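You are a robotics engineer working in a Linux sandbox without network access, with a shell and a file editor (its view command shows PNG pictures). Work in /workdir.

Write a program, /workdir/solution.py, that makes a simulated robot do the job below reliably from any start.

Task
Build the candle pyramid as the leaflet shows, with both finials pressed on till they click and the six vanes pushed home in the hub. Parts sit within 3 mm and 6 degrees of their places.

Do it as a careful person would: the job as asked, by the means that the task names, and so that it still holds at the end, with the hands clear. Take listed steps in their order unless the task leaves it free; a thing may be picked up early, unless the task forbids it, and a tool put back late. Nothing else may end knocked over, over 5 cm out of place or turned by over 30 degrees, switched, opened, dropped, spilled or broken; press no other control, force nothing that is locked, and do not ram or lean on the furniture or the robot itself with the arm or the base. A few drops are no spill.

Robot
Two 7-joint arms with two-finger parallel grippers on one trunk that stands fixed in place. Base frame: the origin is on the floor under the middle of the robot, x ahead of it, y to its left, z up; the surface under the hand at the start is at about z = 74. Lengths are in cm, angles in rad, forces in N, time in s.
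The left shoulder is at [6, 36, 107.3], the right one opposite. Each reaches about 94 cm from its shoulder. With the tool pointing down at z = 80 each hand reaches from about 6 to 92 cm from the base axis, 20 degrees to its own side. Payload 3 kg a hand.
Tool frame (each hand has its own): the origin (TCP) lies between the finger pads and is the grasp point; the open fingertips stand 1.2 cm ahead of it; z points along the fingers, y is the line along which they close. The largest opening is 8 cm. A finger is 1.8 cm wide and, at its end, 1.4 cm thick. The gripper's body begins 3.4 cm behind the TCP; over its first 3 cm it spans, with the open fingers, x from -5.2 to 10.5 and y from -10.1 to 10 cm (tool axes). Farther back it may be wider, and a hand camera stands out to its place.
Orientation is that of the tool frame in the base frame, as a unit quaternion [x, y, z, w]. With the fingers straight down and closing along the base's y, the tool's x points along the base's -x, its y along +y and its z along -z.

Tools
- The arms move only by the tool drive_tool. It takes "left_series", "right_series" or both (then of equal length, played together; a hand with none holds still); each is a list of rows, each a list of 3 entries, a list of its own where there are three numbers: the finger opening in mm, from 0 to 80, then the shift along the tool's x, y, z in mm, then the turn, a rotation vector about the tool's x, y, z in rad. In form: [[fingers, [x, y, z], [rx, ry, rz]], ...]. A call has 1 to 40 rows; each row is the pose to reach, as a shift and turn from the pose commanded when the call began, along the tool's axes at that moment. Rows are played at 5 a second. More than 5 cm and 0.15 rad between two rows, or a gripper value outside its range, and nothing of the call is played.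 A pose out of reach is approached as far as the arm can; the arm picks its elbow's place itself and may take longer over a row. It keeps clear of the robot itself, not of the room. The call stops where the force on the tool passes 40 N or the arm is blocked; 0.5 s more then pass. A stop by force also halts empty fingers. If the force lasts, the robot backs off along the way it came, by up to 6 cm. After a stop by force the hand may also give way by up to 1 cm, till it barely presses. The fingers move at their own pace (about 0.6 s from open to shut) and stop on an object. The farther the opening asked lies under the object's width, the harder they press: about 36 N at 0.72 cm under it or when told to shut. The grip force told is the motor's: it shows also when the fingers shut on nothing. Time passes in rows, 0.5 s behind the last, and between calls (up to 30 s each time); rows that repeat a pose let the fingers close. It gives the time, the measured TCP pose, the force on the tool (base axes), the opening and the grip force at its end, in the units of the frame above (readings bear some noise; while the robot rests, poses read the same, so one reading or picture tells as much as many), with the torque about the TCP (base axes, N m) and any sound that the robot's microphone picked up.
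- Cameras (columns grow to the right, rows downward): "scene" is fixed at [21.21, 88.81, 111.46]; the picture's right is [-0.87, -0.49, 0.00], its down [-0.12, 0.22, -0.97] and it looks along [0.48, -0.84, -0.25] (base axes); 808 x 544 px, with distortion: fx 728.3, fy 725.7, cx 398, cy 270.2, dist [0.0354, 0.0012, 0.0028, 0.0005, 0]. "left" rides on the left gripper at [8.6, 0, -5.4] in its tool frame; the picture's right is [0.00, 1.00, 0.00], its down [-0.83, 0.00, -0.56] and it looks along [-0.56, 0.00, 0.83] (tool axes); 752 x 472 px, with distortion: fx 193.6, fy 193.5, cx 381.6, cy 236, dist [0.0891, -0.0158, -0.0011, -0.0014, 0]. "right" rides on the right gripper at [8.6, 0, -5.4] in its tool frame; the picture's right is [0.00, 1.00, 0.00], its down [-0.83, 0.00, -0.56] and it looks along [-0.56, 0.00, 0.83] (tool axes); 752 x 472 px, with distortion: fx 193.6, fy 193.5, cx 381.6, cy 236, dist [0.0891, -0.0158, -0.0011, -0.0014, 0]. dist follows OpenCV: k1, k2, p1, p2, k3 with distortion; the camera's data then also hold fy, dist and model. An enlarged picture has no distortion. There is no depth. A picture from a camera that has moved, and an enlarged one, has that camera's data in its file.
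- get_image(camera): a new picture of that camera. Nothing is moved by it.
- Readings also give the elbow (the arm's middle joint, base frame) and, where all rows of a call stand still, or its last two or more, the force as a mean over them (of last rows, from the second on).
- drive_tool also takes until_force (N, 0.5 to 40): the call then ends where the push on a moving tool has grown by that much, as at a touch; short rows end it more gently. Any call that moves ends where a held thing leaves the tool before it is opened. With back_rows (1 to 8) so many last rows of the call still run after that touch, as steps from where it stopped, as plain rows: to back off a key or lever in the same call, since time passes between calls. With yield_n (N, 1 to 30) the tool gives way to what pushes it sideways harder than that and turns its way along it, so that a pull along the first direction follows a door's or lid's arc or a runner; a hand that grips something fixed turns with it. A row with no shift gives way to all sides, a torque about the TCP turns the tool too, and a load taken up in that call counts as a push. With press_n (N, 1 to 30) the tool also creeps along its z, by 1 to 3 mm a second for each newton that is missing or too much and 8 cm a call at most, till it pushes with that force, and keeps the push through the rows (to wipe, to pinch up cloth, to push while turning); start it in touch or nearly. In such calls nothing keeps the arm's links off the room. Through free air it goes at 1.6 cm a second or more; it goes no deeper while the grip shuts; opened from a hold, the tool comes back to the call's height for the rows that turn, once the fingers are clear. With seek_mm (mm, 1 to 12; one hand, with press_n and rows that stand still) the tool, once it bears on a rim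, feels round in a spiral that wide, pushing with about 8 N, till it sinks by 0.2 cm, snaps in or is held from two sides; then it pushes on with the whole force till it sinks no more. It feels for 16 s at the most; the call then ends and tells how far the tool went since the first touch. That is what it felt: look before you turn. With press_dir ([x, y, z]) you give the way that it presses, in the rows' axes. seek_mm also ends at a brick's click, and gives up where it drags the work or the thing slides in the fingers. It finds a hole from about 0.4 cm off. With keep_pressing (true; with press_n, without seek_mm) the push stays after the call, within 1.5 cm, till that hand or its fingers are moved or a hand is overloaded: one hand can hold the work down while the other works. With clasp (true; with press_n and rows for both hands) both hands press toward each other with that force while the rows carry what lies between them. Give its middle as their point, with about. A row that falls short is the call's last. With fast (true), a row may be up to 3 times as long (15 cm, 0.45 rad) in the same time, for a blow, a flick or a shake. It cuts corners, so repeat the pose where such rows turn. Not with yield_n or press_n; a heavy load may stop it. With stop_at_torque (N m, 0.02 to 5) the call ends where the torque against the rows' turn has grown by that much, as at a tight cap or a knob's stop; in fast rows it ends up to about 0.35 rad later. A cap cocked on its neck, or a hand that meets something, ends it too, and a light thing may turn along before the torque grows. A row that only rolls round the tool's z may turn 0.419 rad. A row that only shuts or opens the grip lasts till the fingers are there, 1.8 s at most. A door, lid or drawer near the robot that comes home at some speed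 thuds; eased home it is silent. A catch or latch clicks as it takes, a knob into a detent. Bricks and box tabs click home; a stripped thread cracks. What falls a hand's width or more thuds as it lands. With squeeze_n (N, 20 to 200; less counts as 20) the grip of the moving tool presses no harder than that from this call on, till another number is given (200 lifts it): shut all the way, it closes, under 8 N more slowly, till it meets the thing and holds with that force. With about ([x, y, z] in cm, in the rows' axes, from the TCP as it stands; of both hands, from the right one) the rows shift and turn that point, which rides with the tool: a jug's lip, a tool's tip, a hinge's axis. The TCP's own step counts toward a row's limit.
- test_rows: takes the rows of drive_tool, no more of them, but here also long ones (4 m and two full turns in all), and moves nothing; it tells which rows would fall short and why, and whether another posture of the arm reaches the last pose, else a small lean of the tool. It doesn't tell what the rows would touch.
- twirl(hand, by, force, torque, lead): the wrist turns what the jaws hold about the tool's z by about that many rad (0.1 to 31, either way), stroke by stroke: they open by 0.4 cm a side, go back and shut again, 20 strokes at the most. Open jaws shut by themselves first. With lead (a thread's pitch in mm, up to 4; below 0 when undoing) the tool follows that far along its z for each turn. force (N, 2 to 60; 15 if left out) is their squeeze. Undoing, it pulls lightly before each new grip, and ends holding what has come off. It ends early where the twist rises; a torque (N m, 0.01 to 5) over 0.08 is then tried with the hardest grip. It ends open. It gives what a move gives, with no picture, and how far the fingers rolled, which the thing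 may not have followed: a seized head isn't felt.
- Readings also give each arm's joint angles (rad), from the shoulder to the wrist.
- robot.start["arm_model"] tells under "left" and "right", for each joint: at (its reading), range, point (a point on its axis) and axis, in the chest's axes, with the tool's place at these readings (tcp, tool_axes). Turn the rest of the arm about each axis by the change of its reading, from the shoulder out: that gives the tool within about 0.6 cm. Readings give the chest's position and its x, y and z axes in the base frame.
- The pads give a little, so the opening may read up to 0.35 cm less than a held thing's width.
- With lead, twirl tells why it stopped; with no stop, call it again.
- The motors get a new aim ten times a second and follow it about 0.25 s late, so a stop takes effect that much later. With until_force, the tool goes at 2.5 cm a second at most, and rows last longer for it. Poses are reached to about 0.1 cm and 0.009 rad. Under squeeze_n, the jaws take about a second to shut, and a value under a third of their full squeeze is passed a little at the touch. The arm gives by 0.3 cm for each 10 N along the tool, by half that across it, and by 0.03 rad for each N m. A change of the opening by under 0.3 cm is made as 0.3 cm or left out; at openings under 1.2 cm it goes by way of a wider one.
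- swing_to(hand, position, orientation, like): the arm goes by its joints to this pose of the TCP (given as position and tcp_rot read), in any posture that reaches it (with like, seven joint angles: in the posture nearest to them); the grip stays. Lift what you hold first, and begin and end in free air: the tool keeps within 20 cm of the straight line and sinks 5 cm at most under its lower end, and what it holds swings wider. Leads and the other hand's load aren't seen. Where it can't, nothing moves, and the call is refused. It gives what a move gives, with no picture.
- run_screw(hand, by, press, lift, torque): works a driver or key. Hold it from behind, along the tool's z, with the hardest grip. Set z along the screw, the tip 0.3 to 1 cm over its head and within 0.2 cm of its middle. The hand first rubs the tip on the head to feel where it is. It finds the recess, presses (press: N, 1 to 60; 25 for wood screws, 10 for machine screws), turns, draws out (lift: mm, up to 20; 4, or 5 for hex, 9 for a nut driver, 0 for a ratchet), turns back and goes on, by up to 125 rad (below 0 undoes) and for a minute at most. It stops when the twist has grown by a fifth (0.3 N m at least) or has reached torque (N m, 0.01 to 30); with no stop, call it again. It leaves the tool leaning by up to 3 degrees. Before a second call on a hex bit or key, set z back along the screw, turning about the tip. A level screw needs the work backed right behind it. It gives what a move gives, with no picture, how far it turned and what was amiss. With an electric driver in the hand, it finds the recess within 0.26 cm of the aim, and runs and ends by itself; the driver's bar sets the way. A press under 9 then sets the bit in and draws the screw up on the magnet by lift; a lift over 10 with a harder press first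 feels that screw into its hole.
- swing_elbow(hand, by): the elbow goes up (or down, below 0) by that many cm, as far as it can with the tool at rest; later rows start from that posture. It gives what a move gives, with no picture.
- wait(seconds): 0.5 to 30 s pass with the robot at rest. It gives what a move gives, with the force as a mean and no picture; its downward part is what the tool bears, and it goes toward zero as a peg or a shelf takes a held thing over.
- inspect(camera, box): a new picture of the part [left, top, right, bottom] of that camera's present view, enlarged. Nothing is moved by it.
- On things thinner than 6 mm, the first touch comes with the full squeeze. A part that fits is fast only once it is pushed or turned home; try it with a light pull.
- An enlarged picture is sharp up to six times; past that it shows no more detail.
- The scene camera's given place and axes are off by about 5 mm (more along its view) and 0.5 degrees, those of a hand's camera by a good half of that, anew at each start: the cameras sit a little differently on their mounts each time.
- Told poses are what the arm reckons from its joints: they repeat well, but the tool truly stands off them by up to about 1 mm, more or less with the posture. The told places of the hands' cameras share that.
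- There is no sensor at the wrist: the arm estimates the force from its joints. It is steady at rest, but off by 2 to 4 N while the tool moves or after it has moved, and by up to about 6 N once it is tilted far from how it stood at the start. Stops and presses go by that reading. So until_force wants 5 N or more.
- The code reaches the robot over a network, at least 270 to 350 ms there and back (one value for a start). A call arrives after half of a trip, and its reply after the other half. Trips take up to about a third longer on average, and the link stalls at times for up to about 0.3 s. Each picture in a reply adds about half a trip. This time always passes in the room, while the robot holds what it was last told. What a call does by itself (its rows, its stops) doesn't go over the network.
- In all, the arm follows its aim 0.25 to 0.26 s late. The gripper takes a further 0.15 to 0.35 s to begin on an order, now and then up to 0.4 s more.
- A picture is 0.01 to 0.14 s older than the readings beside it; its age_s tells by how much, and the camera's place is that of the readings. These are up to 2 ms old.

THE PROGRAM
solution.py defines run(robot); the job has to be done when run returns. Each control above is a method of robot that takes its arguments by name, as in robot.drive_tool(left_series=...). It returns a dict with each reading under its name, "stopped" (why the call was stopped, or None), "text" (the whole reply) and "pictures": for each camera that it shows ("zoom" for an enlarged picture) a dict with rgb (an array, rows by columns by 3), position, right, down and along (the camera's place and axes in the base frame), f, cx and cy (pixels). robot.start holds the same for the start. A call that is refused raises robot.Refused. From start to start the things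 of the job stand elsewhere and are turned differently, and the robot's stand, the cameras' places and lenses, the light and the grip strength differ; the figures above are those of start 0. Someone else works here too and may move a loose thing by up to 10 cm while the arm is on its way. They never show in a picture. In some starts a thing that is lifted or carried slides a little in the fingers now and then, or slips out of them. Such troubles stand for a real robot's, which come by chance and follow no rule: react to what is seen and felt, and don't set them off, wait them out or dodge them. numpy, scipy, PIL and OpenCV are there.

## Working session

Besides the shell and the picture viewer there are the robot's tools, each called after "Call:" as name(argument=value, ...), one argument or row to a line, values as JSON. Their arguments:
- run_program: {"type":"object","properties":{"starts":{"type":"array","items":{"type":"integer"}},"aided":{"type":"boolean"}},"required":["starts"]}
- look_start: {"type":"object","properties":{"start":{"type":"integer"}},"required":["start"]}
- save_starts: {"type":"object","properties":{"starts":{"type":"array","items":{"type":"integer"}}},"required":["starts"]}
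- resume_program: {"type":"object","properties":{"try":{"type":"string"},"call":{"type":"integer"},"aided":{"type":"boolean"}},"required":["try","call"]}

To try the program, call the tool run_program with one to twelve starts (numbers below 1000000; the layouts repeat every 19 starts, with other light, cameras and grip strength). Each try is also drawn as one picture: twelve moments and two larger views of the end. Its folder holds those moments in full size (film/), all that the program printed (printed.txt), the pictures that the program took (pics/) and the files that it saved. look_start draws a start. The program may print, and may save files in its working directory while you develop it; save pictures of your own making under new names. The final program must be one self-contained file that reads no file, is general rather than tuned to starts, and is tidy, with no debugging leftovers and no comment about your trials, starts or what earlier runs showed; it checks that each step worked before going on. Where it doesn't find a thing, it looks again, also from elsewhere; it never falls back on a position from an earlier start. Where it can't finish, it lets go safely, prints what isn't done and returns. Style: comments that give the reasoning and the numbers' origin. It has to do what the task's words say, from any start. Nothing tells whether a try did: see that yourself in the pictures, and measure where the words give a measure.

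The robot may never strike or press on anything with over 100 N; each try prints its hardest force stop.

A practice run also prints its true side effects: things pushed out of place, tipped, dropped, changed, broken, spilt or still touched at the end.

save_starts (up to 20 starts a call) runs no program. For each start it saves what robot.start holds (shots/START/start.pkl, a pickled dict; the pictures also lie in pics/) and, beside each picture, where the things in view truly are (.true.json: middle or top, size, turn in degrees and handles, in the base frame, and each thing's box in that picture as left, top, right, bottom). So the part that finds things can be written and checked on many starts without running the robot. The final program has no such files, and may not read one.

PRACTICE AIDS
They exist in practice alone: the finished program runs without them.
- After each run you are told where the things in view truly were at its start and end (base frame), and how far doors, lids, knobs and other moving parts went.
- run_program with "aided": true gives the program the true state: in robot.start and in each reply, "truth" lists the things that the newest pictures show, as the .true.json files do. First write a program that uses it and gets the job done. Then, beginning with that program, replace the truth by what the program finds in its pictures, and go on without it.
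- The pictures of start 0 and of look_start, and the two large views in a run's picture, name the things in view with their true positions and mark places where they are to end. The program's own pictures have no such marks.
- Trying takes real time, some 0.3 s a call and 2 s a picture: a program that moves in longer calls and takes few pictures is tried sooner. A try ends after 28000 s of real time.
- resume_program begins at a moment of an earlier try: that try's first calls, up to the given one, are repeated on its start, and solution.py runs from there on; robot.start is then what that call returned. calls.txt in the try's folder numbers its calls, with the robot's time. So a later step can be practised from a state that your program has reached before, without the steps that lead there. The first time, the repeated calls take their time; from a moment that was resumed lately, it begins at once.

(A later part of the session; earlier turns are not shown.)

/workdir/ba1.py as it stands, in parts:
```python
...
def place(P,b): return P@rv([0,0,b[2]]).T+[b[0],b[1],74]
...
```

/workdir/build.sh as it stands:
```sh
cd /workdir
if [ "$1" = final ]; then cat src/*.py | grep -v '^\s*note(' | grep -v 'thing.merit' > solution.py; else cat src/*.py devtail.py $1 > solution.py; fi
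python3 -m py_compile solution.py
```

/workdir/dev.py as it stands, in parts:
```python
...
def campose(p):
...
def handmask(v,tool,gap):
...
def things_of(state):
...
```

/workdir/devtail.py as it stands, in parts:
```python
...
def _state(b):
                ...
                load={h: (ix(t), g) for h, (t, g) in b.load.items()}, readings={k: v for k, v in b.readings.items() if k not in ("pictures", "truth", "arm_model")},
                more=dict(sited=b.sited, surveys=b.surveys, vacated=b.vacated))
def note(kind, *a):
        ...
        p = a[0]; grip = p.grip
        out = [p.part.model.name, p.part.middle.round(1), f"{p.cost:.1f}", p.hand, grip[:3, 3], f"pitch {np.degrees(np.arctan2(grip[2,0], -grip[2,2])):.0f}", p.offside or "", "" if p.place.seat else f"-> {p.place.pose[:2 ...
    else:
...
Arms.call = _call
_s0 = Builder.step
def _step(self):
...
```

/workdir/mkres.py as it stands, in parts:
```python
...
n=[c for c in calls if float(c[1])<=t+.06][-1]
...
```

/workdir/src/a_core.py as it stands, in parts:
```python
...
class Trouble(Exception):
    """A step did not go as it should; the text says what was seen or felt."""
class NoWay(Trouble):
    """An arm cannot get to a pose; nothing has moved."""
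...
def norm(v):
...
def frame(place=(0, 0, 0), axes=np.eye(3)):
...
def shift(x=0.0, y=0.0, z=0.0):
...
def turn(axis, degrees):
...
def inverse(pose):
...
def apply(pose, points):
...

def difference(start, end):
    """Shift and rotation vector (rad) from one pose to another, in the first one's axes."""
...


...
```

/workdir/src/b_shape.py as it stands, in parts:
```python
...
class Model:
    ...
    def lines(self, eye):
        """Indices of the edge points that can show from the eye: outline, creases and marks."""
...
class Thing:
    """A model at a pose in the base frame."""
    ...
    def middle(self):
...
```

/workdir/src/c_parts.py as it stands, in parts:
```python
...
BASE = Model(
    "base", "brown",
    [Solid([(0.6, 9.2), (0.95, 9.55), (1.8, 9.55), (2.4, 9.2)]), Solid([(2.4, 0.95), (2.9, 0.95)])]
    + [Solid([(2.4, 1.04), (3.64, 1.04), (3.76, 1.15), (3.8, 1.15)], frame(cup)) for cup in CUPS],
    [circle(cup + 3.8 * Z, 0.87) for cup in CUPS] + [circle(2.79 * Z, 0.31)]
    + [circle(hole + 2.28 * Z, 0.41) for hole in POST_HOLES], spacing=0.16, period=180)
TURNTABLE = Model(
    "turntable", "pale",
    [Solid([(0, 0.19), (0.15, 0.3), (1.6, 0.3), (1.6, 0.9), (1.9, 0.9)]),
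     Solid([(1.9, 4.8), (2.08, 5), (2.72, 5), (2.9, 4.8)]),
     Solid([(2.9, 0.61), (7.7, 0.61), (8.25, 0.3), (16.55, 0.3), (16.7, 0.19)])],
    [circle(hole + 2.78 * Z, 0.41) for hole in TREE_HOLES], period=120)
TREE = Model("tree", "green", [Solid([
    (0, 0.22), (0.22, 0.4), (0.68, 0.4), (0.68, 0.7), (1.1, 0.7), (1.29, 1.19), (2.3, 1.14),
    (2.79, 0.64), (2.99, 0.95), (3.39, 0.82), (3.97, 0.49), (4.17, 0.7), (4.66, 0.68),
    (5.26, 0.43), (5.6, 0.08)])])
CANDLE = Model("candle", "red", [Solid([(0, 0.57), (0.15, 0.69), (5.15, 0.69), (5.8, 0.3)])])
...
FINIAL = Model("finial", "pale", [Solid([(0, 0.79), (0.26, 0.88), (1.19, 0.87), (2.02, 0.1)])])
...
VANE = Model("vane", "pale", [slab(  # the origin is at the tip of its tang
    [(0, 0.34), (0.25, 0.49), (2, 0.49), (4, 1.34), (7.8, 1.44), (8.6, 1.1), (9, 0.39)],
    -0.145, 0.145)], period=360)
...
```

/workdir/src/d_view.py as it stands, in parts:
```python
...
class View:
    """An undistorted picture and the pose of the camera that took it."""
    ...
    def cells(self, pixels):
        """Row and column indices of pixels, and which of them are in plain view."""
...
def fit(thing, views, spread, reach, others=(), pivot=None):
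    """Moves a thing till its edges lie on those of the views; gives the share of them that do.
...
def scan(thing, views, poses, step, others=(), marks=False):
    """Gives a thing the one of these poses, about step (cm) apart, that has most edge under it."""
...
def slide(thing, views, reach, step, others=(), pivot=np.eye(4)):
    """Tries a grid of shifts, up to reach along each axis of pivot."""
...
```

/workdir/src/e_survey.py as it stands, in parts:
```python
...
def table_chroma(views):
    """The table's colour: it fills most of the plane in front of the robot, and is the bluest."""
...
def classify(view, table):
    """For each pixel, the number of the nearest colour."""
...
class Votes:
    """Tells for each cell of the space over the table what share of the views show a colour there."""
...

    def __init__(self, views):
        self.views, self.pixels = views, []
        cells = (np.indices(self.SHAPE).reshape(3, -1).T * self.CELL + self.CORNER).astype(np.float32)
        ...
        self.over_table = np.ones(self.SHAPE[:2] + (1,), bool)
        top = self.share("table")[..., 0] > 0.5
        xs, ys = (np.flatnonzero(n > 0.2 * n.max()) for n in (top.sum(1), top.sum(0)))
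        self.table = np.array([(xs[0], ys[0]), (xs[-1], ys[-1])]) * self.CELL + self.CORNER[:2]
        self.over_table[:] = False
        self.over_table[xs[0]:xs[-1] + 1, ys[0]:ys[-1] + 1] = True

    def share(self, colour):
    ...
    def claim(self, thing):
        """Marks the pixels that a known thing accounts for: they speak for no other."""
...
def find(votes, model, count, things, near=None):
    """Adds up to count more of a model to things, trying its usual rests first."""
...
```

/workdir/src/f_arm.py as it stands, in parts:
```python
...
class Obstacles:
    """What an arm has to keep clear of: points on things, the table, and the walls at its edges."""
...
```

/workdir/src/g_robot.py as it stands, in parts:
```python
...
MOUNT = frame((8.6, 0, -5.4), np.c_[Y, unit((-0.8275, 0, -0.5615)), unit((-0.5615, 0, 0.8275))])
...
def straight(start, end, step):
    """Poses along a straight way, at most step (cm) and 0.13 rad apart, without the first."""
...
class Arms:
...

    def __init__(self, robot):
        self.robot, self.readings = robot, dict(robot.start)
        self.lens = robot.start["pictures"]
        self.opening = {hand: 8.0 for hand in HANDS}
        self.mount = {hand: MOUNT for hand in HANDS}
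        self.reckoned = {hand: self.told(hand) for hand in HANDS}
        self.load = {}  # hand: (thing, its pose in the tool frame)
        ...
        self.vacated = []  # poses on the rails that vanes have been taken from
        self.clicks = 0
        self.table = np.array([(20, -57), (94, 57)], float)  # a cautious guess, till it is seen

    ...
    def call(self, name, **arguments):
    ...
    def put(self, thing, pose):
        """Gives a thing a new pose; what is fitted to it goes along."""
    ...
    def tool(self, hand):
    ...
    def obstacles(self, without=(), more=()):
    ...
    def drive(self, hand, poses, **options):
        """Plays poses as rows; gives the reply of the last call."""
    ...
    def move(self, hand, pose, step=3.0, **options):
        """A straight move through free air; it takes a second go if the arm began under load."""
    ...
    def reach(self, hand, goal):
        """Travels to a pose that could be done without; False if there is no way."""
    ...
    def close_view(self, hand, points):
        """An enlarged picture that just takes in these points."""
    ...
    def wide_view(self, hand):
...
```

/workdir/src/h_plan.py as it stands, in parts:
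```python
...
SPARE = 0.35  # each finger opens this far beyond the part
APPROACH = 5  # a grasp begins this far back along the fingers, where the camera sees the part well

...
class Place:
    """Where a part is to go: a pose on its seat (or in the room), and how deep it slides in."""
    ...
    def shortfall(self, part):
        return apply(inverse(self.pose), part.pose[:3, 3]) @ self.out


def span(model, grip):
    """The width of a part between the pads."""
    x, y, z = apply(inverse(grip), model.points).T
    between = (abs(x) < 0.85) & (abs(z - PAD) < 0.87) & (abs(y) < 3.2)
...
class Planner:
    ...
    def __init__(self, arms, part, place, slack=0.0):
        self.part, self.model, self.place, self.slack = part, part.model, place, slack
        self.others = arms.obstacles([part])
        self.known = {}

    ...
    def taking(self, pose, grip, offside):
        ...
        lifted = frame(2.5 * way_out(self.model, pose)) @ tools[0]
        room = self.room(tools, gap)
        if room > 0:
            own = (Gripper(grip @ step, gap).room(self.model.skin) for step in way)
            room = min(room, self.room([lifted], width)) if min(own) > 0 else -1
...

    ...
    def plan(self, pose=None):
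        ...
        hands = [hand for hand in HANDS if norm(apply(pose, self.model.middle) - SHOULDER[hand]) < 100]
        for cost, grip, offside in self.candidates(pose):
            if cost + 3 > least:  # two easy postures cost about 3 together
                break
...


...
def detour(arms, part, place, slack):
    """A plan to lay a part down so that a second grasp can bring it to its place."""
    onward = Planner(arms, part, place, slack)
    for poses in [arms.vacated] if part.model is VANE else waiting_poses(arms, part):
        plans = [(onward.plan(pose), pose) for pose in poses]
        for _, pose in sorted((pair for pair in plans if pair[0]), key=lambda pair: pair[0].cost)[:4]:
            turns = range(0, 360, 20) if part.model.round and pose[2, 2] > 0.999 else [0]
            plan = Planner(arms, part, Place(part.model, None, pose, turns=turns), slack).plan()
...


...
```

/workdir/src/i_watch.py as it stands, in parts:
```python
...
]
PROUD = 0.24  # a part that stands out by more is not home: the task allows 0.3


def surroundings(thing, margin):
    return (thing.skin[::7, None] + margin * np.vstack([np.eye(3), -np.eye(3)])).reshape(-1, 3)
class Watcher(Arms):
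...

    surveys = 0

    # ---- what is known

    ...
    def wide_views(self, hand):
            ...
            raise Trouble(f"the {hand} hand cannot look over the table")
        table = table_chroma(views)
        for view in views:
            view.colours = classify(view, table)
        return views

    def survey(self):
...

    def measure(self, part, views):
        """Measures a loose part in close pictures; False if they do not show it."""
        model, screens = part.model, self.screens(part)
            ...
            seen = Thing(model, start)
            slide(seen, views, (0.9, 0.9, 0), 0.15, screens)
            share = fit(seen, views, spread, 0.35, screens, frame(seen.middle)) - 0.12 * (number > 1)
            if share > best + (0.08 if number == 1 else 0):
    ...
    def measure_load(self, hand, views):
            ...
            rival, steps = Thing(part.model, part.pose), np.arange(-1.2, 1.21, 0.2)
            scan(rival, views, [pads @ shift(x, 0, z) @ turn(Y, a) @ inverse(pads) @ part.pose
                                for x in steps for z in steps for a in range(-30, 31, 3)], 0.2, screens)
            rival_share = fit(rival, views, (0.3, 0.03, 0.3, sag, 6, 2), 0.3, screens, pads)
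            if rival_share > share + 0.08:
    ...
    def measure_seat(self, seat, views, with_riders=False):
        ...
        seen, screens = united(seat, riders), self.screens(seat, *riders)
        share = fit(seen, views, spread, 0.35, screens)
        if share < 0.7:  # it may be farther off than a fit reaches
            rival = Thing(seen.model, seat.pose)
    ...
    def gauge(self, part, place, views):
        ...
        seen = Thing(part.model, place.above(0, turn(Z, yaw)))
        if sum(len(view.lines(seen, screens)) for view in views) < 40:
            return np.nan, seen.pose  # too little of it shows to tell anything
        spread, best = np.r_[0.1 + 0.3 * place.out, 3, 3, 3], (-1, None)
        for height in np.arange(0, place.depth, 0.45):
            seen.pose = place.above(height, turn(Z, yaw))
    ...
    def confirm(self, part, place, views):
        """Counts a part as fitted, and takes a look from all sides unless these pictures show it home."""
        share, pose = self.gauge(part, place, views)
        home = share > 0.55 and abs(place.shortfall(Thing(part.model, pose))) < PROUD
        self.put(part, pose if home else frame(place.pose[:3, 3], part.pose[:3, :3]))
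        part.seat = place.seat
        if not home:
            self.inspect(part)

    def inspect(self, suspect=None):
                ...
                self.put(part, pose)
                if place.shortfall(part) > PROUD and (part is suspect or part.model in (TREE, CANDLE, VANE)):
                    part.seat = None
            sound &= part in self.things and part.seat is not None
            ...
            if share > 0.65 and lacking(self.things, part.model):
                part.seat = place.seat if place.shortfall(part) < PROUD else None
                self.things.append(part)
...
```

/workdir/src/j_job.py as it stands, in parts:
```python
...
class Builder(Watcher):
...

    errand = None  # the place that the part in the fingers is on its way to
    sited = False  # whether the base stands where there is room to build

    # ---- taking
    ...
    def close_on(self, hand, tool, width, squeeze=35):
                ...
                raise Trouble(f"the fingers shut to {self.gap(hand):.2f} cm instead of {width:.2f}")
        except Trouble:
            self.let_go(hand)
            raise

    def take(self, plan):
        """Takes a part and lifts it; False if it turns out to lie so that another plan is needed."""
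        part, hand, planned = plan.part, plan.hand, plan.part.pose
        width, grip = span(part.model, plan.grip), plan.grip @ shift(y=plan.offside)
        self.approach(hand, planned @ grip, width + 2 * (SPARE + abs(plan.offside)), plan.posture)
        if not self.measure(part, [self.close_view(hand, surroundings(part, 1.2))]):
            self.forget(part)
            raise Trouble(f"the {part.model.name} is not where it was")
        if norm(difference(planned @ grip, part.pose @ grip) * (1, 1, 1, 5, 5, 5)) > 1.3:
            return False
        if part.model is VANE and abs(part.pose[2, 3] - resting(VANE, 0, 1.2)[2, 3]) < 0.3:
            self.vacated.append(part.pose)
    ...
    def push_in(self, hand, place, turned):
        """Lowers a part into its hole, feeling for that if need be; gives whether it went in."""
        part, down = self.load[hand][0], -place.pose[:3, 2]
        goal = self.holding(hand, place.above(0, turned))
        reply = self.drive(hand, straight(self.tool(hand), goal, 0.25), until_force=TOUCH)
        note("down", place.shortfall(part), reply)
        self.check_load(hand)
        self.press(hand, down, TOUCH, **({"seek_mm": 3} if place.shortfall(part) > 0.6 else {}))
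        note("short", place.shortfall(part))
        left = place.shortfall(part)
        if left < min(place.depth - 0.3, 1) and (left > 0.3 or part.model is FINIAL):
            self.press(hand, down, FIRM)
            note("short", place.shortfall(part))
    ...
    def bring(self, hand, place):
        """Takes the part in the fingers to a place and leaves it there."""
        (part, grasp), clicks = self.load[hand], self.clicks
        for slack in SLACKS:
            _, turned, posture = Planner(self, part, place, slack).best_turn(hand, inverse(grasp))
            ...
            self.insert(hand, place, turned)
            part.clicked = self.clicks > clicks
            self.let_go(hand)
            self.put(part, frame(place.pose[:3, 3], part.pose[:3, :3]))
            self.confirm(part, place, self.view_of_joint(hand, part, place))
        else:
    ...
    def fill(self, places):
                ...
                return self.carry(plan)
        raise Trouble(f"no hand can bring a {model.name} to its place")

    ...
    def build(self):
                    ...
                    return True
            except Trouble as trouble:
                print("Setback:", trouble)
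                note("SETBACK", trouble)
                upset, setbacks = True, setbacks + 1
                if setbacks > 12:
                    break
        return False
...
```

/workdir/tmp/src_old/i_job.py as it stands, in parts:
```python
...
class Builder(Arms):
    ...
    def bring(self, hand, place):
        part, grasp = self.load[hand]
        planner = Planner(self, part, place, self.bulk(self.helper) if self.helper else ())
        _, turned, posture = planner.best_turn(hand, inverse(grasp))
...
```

```bash
cd /workdir; git add -A src build.sh devtail.py dev.py >/dev/null 2>&1; git -c user.name=me -c user.email=me@x commit -qm "rewrite" ; sed -n 1,40p src/a_core.py; python3 - <<'E'
import re
def sub(path, old, new, count=1):
    s=open(path).read(); assert s.count(old)>=1, (path, old[:60]); assert count!=1 or s.count(old)==1, ('multi',path,old[:60])
    open(path,'w').write(s.replace(old,new))
open('tmp/ed.py','w').write('''def sub(path, old, new):
    path='/workdir/src/'+path if '/' not in path else path
    s=open(path).read(); assert s.count(old)==1, (s.count(old), path, old[:70])
    open(path,'w').write(s.replace(old,new))
''')
E
```

```text
"""Builds the candle pyramid in the order of its leaflet.

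Every part has a measured model. Wide pictures from both hands show roughly where the parts lie;
before each grasp and each insertion the models are fitted to the edges in an enlarged picture.
Grasps are chosen so that the hand reaches, and is clear, both where the part lies and where it goes.
Lengths are in cm, forces in N, angles in degrees unless a name or comment says otherwise.
"""
import collections
import functools
import itertools

import cv2
import numpy as np
from scipy import ndimage
from scipy.spatial import cKDTree
from scipy.spatial.transform import Rotation

TABLE = 74.0  # height of the table top, as the task gives it
HANDS = ("left", "right")
OTHER = {"left": "right", "right": "left"}
SIDE = {"left": 1, "right": -1}
X, Y, Z = np.eye(3)


class Trouble(Exception):
    """A step did not go as it should; the text says what was seen or felt."""


class NoWay(Trouble):
    """An arm cannot get to a pose; nothing has moved."""


# ---------------------------------------------------------------- poses (4 x 4 matrices)

def norm(v):
    return np.linalg.norm(v, axis=-1)


def unit(v):
    v = np.asarray(v, float)bash: git: command not found
```

```bash
cd /workdir; cp -r src tmp/src_v2; python3 - <<'E'
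exec(open('tmp/ed.py').read())
sub('a_core.py','import itertools\n','import itertools\nimport time\n')
# votes over a given area
sub('e_survey.py','    def __init__(self, views):\n        self.views, self.pixels = views, []','    def __init__(self, views, area=None):\n        self.views, self.pixels = views, []')
sub('e_survey.py','''        top = self.share("table")[..., 0] > 0.5
        xs, ys = (np.flatnonzero(n > 0.2 * n.max()) for n in (top.sum(1), top.sum(0)))
        self.table = np.array([(xs[0], ys[0]), (xs[-1], ys[-1])]) * self.CELL + self.CORNER[:2]
        self.over_table[:] = False
        self.over_table[xs[0]:xs[-1] + 1, ys[0]:ys[-1] + 1] = True
''','''        self.table = self.table_top() if area is None else area  # two corners of what is searched
        spots = cells.reshape(*self.SHAPE, 3)[:, :, :1, :2]
        self.over_table = ((spots >= self.table[0]) & (spots <= self.table[1])).all(-1)

    def table_top(self):
        top = self.share("table")[..., 0] > 0.5
        xs, ys = (np.flatnonzero(n > 0.2 * n.max()) for n in (top.sum(1), top.sum(0)))
        return np.array([(xs[0], ys[0]), (xs[-1], ys[-1])]) * self.CELL + self.CORNER[:2]
''')
# planner
sub('h_plan.py','''        self.others = arms.obstacles([part])
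''','''        self.others, self.balks = arms.obstacles([part]), arms.balks
''')
sub('h_plan.py','''        room = self.room(tools, gap)
        if room > 0:
            own''','''        room = -1 if any(remoteness(tools[0], balk) < 2 for balk in self.balks) else self.room(tools, gap)
        if room > 0:
            own''')
sub('h_plan.py','''        for cost, grip, offside in self.candidates(pose):
            if cost + 3''','''        for cost, grip, offside in self.candidates(pose) if hands else ():
            if cost + 3''')
sub('h_plan.py','''    onward = Planner(arms, part, place, slack)
    for poses in [arms.vacated] if part.model is VANE else waiting_poses(arms, part):
        plans = [(onward.plan(pose), pose) for pose in poses]
        for _, pose in sorted((pair for pair in plans if pair[0]), key=lambda pair: pair[0].cost)[:4]:
''','''    if not Planner(arms, part, Place(part.model, None, part.pose, turns=[0]), slack).plan():
        return None  # it cannot even be taken up
    onward, deadline = Planner(arms, part, place, slack), time.process_time() + PATIENCE
    for poses in [arms.vacated] if part.model is VANE else waiting_poses(arms, part):
        plans = [(onward.plan(pose), pose) for pose in poses if time.process_time() < deadline]
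        for _, pose in sorted((pair for pair in plans if pair[0]), key=lambda pair: pair[0].cost)[:4]:
''')
sub('h_plan.py','''APPROACH = 5  # a grasp''','''PATIENCE = 90  # seconds that the search for a detour may take; one that exists turns up in far less
APPROACH = 5  # a grasp''')
sub('g_robot.py','''        self.clicks = 0
''','''        self.balks = []  # tool poses at which a grasp ran into something unknown
        self.clicks = 0
''')
# watcher
sub('i_watch.py','''        table = table_chroma(views)
        for view in views:
            view.colours = classify(view, table)
        return views
''','''        self.tint[hand] = table_chroma(views)
        for view in views:
            view.colours = classify(view, self.tint[hand])
        return views
''')
sub('i_watch.py','''    surveys = 0

''','''    def __init__(self, robot):
        super().__init__(robot)
        self.surveys = 0
        self.tint = {}  # the table's colour in each hand's camera

''')
sub('i_watch.py','''    def measure(self, part, views):
''','''    def seek(self, hand, part):
        """Looks at once for a part that has left its spot, as it may still be on the move.

        One picture has to do, since two would not agree about a moving thing; it is given the
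        three votes that a cell needs. Someone may have taken the part 10 cm, and it may have tipped.
        """
        self.forget(part)
        area = (part.middle[:2] + [[-20], [20]]).clip(*self.table)
        for rise, spun in ((0, 0), (6, 35), (3, -70)):
            if rise and not self.reach(hand, shift(z=rise) @ self.tool(hand) @ turn(Z, spun)):
                break
            view, known = self.wide_view(hand), list(self.things)
            view.colours = classify(view, self.tint[hand])
            votes = Votes([view] * 3, area)
            for thing in known:
                votes.claim(thing)
            find(votes, part.model, 1, known)
            note("seek", part.model.name, part.middle, known[-1].model is part.model and known[-1].middle)
            if known[-1] not in self.things:
                self.things.append(part)
                return self.put(part, known[-1].pose)
        raise Trouble(f"the {part.model.name} is not where it was")

    def sight(self, hand, part):
        """Measures a part that is about to be taken, and gives it the pose that it will have by then."""
        track = []
        for _ in range(2):
            if creeping(part):
                self.call("wait", seconds=0.5)  # for the time, which a picture does not tell
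            if not self.measure(part, [self.close_view(hand, surroundings(part, 1.2 + 2 * creeping(part)))]):
                self.seek(hand, part)
                return False
            if not creeping(part):
                return True
            track.append(np.r_[apply(part.pose, 2.4 * Z)[:2], self.readings["time"]])  # of the disc
        *way, lapse = track[1] - track[0]
        note("creep", np.array(way), lapse)
        self.put(part, shift(*np.multiply(way, GRASP_TIME / max(lapse, 1.5))) @ part.pose)
        return True

    def measure(self, part, views):
''')
sub('i_watch.py','''            slide(seen, views, (0.9, 0.9, 0), 0.15, screens)
            share = fit(seen, views, spread, 0.35, screens, frame(seen.middle))''','''            if creeping(part):
                slide(seen, views, (4, 4, 0), 0.3, screens)
            slide(seen, views, (0.9, 0.9, 0), 0.15, screens)
            share = fit(seen, views, spread, 0.35, screens, frame(seen.middle))''')
sub('i_watch.py','''def surroundings(thing, margin):''','''GRASP_TIME = 4.5  # seconds from the last picture till the fingers meet a part


def creeping(part):
    """A turntable that leans on its rim rocks, and may so travel by a few mm each second."""
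    return part.model is TURNTABLE and 0.8 < part.pose[2, 2] < 0.99


def surroundings(thing, margin):''')
sub('i_watch.py','''allows 0.3


GRASP''','''allows 0.3
GRASP''')
sub('i_watch.py','''            scan(rival, views, [pads @ shift(x, 0, z) @ turn(Y, a) @ inverse(pads) @ part.pose
                                for x in steps for z in steps for a in range(-30, 31, 3)], 0.2, screens)
''','''            changes = [shift(x, 0, z) @ turn(Y, a) for x in steps for z in steps for a in range(-30, 31, 3)]
            if part.model is BASE:
                changes = [shift(z=z) @ turn(X, a) @ turn(Y, b)
                           for z in (0, 0.3, 0.6) for a in range(-12, 13) for b in range(-20, 21, 2)]
            scan(rival, views, [pads @ change @ inverse(pads) @ part.pose for change in changes], 0.2, screens)
''')
sub('i_watch.py','''        share = fit(seen, views, spread, 0.35, screens)
        if share < 0.7:  # it may be farther''','''        if sum(len(view.lines(seen, screens)) for view in views) < 40:
            return  # too little of it shows to tell anything
        share = fit(seen, views, spread, 0.35, screens)
        if share < 0.7:  # it may be farther''')
sub('i_watch.py','''        """Counts a part as fitted, and takes a look from all sides unless these pictures show it home."""
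        share, pose = self.gauge(part, place, views)
        home = share > 0.55 and abs(place.shortfall(Thing(part.model, pose))) < PROUD
        self.put(part, pose if home else frame(place.pose[:3, 3], part.pose[:3, :3]))
        part.seat = place.seat
        if not home:
            self.inspect(part)
''','''        """Takes a look from all sides, unless these pictures show a part home that was just fitted."""
        share, pose = self.gauge(part, place, views)
        if share > 0.55 and place.holds(Thing(part.model, pose)):
            self.put(part, pose)
        else:
            self.inspect(part)
''')
sub('i_watch.py','''                if place.shortfall(part) > PROUD and (part is suspect or part.model in (TREE, CANDLE, VANE)):
''','''                if not place.holds(part) and (part is suspect or part.model in (TREE, CANDLE, VANE)):
''')
sub('i_watch.py','''place.seat if place.shortfall(part) < PROUD else None''','''place.seat if place.holds(part) else None''')
sub('i_watch.py','''PROUD = 0.24  # a part that stands out by more is not home: the task allows 0.3
''','')
sub('h_plan.py','''        return apply(inverse(self.pose), part.pose[:3, 3]) @ self.out
''','''        return apply(inverse(self.pose), part.pose[:3, 3]) @ self.out

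    def holds(self, part):
        """Whether a part is home, which the task allows 0.3 for, or a finial ready to be clicked."""
        return self.shortfall(part) < (0.65 if self.model is FINIAL else 0.24)
''')
sub('a_core.py','''def difference(''','''def remoteness(a, b):
    """How far apart two poses are, counting a turn by what it moves at 5 cm."""
    return norm(difference(a, b) * (1, 1, 1, 5, 5, 5))


def difference(''')
# job
sub('j_job.py','''    errand = None  # the place that the part in the fingers is on its way to
    sited = False  # whether the base stands where there is room to build
''','''    def __init__(self, robot):
        super().__init__(robot)
        self.errand = None  # the place that the part in the fingers is on its way to
        self.sited = False  # whether the base stands where there is room to build
''')
sub('j_job.py','''        except Trouble:
            self.let_go(hand)
            raise
''','''        except Trouble:
            self.balks.append(tool)
            self.let_go(hand)
            raise
''')
sub('j_job.py','''        part, hand, planned = plan.part, plan.hand, plan.part.pose
        width, grip = span(part.model, plan.grip), plan.grip @ shift(y=plan.offside)
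        self.approach(hand, planned @ grip, width + 2 * (SPARE + abs(plan.offside)), plan.posture)
        if not self.measure(part, [self.close_view(hand, surroundings(part, 1.2))]):
            self.forget(part)
            raise Trouble(f"the {part.model.name} is not where it was")
        if norm(difference(planned @ grip, part.pose @ grip) * (1, 1, 1, 5, 5, 5)) > 1.3:
            return False
''','''        part, hand = plan.part, plan.hand
        width, grip = span(part.model, plan.grip), plan.grip @ shift(y=plan.offside)
        spare = 1.2 if creeping(part) else SPARE + abs(plan.offside)
        for _ in range(4):  # the hand follows a part that creeps
            planned = part.pose @ grip
            self.approach(hand, planned, width + 2 * spare, plan.posture)
            off = remoteness(planned, part.pose @ grip) if self.sight(hand, part) else np.inf
            if off < 1.3:
                break
            if off > 6 or not creeping(part):
                return False
''')
sub('j_job.py','''        part, down = self.load[hand][0], -place.pose[:3, 2]
''','''        part, down, clicks = self.load[hand][0], -place.pose[:3, 2], self.clicks
''')
sub('j_job.py','''            note("short", place.shortfall(part))
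        return place.shortfall(part) < 0.5
''','''            note("short", place.shortfall(part))
        part.clicked = self.clicks > clicks
        return place.shortfall(part) < 0.5 or part.model is FINIAL and (part.clicked or place.holds(part))
''')
sub('j_job.py','''        (part, grasp), clicks = self.load[hand], self.clicks
''','''        part, grasp = self.load[hand]
''')
sub('j_job.py','''            part.clicked = self.clicks > clicks
            self.let_go(hand)
            self.put(part, frame(place.pose[:3, 3], part.pose[:3, :3]))
            self.confirm(''','''            del self.load[hand]
            part.seat, part.pose = place.seat, frame(place.pose[:3, 3], part.pose[:3, :3])
            self.let_go(hand)
            self.confirm(''')
sub('j_job.py','''            except Trouble as trouble:
                print("Setback:", trouble)
                note("SETBACK", trouble)
                upset, setbacks = True, setbacks + 1
                if setbacks > 12:
''','''            except (Trouble, self.robot.Refused) as trouble:
                print("Setback:", trouble)
                note("SETBACK", trouble)
                # A new look seldom opens a way where there was none, so that counts threefold.
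                upset, setbacks = True, setbacks + (3 if isinstance(trouble, NoWay) else 1)
                if setbacks > 14:
''')
sub('j_job.py','''        raise Trouble(f"no hand can bring''','''        raise NoWay(f"no hand can bring''')
sub('j_job.py','''            except Trouble as trouble:
                print(f"The''','''            except (Trouble, self.robot.Refused) as trouble:
                print(f"The''')
sub('/workdir/devtail.py','''_s0 = Builder.step''','''class _Out(Exception): pass
_h0 = Obstacles.hand_room
def _hr(self, *a):
    if _tm.time() - _T0 > 4200 or _tm.process_time() > 1100: raise _Out("dev watchdog")
    return _h0(self, *a)
Obstacles.hand_room = _hr
_s0 = Builder.step''')
sub('/workdir/devtail.py','more=dict(sited=b.sited,','more=dict(tint=b.tint, balks=b.balks, sited=b.sited,')
sub('/workdir/devtail.py','''f"{p.cost:.1f}", p.hand,''','''f"{p.cost:.1f}", f"cpu{_tm.process_time():.0f}", p.hand,''')
E
cat mkres.py; cat tmp/pl.py | head -50; grep -n "def difference" -A6 src/a_core.py
```

```text
# python3 mkres.py RUN TIME -> tmp/res.py (state restore) and prints the call number
import sys,pickle,base64,glob
d='runs/'+sys.argv[1]; f=min(glob.glob(d+'/state_*.pkl'),key=lambda f:abs(pickle.load(open(f,'rb'))['readings']['time']-float(sys.argv[2])))
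st=pickle.load(open(f,'rb')); t=st['readings']['time']
calls=[l.split() for l in open(d+'/calls.txt') if l[0].isdigit()]
n=[c for c in calls if float(c[1])<=t+.06][-1]
lens={h:{k:v for k,v in pickle.load(open('shots/0/start.pkl','rb'))['pictures'][h].items() if k!='rgb'} for h in('left','right')}
open('tmp/res.py','w').write(f"""
import base64 as _b64
_ST=_pk.loads(_b64.b64decode({base64.b64encode(pickle.dumps((st,lens)))!r}))
_i1=Arms.__init__
def _init2(self,robot):
    _i1(self,robot); st,lens=_ST; M={{m.name:m for m in list(KIT)+list(FIXTURES)}}
    self.lens=lens; self.things=[Thing(M[n],p) for n,p,_ in st['things']]
    for t,(_,_,i) in zip(self.things,st['things']): t.seat=None if i is None else self.things[i]
    self.table,self.mount,self.opening=st['table'],st['mount'],st['opening']
    self.readings={{**st['readings'],**self.readings}}; self.__dict__.update(st.get('more',dict(sited=True,surveys=1)))
    for t in self.things: t.clicked=True
    self.load={{h:(self.things[i],g) for h,(i,g) in st['load'].items()}}
    self.calibrate=lambda h:True; r0=self.reach; rec=self.recover
    def first(): self.reach=r0; self.recover=rec
    self.reach=lambda *a:True; self.recover=first
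Arms.__init__=_init2
""")
print(f,n)
import sys; sys.path.insert(0,'/workdir')
from dev import *
M={m.name:m for m in list(KIT)+list(FIXTURES)}
class R: pass
class Dry(Builder):
    def carry(s,plan):
        part,place=plan.part,plan.place; g=plan.grip
        turned=next(t for t in (Planner(s,part,place,k).best_turn(plan.hand,g)[1] for k in SLACKS) if t is not None)
        pitch=np.degrees(np.arctan2(g[2,0],-g[2,2]))
        s.out.append(f"{'' if place.seat else '>'}{part.model.name[:2]}{plan.hand[0].upper()}{plan.cost:.0f}"+(f'/{pitch:.0f}' if abs(pitch)>16 and round(pitch)!=-30 else '')+(f'o{plan.offside}' if plan.offside else '')+(f'{place.pose[:2,3].round().astype(int)}' if not place.seat else ''))
        if part.model is VANE: s.vacated.append(part.pose)
        s.put(part,place.above(0,turned)); part.seat=place.seat; part.clicked=True
    def turn_round(s,t,d): turning_grip(s,t,d); s.out.append(f'TURN{d:.0f}'); s.put(t,t.pose@turn(Z,d))
    def inspect(s,*a): return True
    def first_plan(s,parts,places,slack):
        p=Builder.first_plan(s,parts,places,slack)
        if p and slack: s.out.append(f'SLACK{slack}')
        return p
def world(s):
    r=R(); r.start=pickle.load(open(f'shots/{s}/start.pkl','rb')); b=Dry(r); b.out=[]; b.surveys=9
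    W,b.table=pickle.load(open(f'tmp/world{s}.pkl','rb')); b.things=[Thing(M[n],p) for n,p in W]
    if s==18:
        for t in b.things:
            if t.model is FINIAL and t.middle[0]<55 and t.middle[1]<-35: t.pose=shift(41,-11,TABLE)
    return b
def dry(s,b=None):
    b=b or world(s); t0=time.time()
    try:
        for _ in range(40):
            if b.step(): break
    except Trouble as e: b.out.append(f'!!!{e}')
    print(s,f'{time.time()-t0:.0f}s',' '.join(b.out),flush=True); return b
if __name__=='__main__':
  for s in map(int,sys.argv[1:]): dry(s)
77:def difference(start, end):
78-    """Shift and rotation vector (rad) from one pose to another, in the first one's axes."""
79-    step = inverse(start) @ end
80-    return np.r_[step[:3, 3], Rotation.from_matrix(step[:3, :3]).as_rotvec()]
81-
82-
83-def angle(a, b):
```

```bash
cd /workdir; python3 - <<'E'
exec(open('tmp/ed.py').read())
sub('j_job.py','''            if off > 6 or not creeping(part):
                return False
''','''            if off > 6 or not creeping(part):
                return False
        else:
            return False
''')
sub('j_job.py','''            self.drive(hand, straight(self.tool(hand), goal, 0.25), until_force=TOUCH)
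            self.let_go(hand)
''','''            self.drive(hand, straight(self.tool(hand), goal, 0.25), until_force=TOUCH)
            note("lay", self.readings)
            self.let_go(hand)
''')
E
bash build.sh; export OMP_NUM_THREADS=1; timeout 300 python3 tmp/pl.py 3; cat > tmp/t2.py <<'E'
exec(open('/workdir/dev.py').read())
# single-view find of the moved turntable
def wide(run,n,st,hand):
    j=json.load(open(f'{run}/pics/{n:03d}_zoom.json')); j['rgb']=cv2.imread(f'{run}/pics/{n:03d}_zoom.png')[...,::-1].copy()
    tool=campose(j)@inverse(MOUNT); return View(j,tool@st['mount'][hand]),tool
run='runs/019_start1'; st=pickle.load(open(run+'/state_133.9.pkl','rb'))
vs=[wide(run,n,st,'left') for n in (91,94,96,98,101)]
for v,t in vs: v.blind=handmask(v,t,1.3)
tint=table_chroma([v for v,t in vs])
for v,t in [wide(run,89,st,'left')]+vs[2:4]:
    t0=time.time(); things=[x for x in things_of(st) if x.model is not TURNTABLE]
    v.colours=classify(v,tint); votes=Votes([v]*3,(np.array([75.3,49.6])+[[-20],[20]]).clip(*st['table']))
    for x in things: votes.claim(x)
    find(votes,TURNTABLE,1,things); x=things[-1]; print(x.model.name,x.pose[:3,3],x.pose[:3,2],getattr(x,'merit',0),time.time()-t0)
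E
python3 tmp/t2.py
```

```text
3 57s >baL2[47 -1] tuL3 trL4 trL7 trL6 caL2 caL2 caL4 caL2 poL2 poL3 crR7 fiR6 fiR7 huR4 vaR11 vaR7 vaR6 vaR7 vaR6 vaR6
turntable [83.717 53.844 73.8  ] [0.351 0.134 0.927] 0.860761224612546 2.2026782035827637
turntable [86.637 54.827 73.781] [0.348 0.142 0.927] 0.8162104297537641 1.2896108627319336
turntable [87.087 55.065 73.711] [0.299 0.115 0.947] 0.7646680469243048 1.1675810813903809
```

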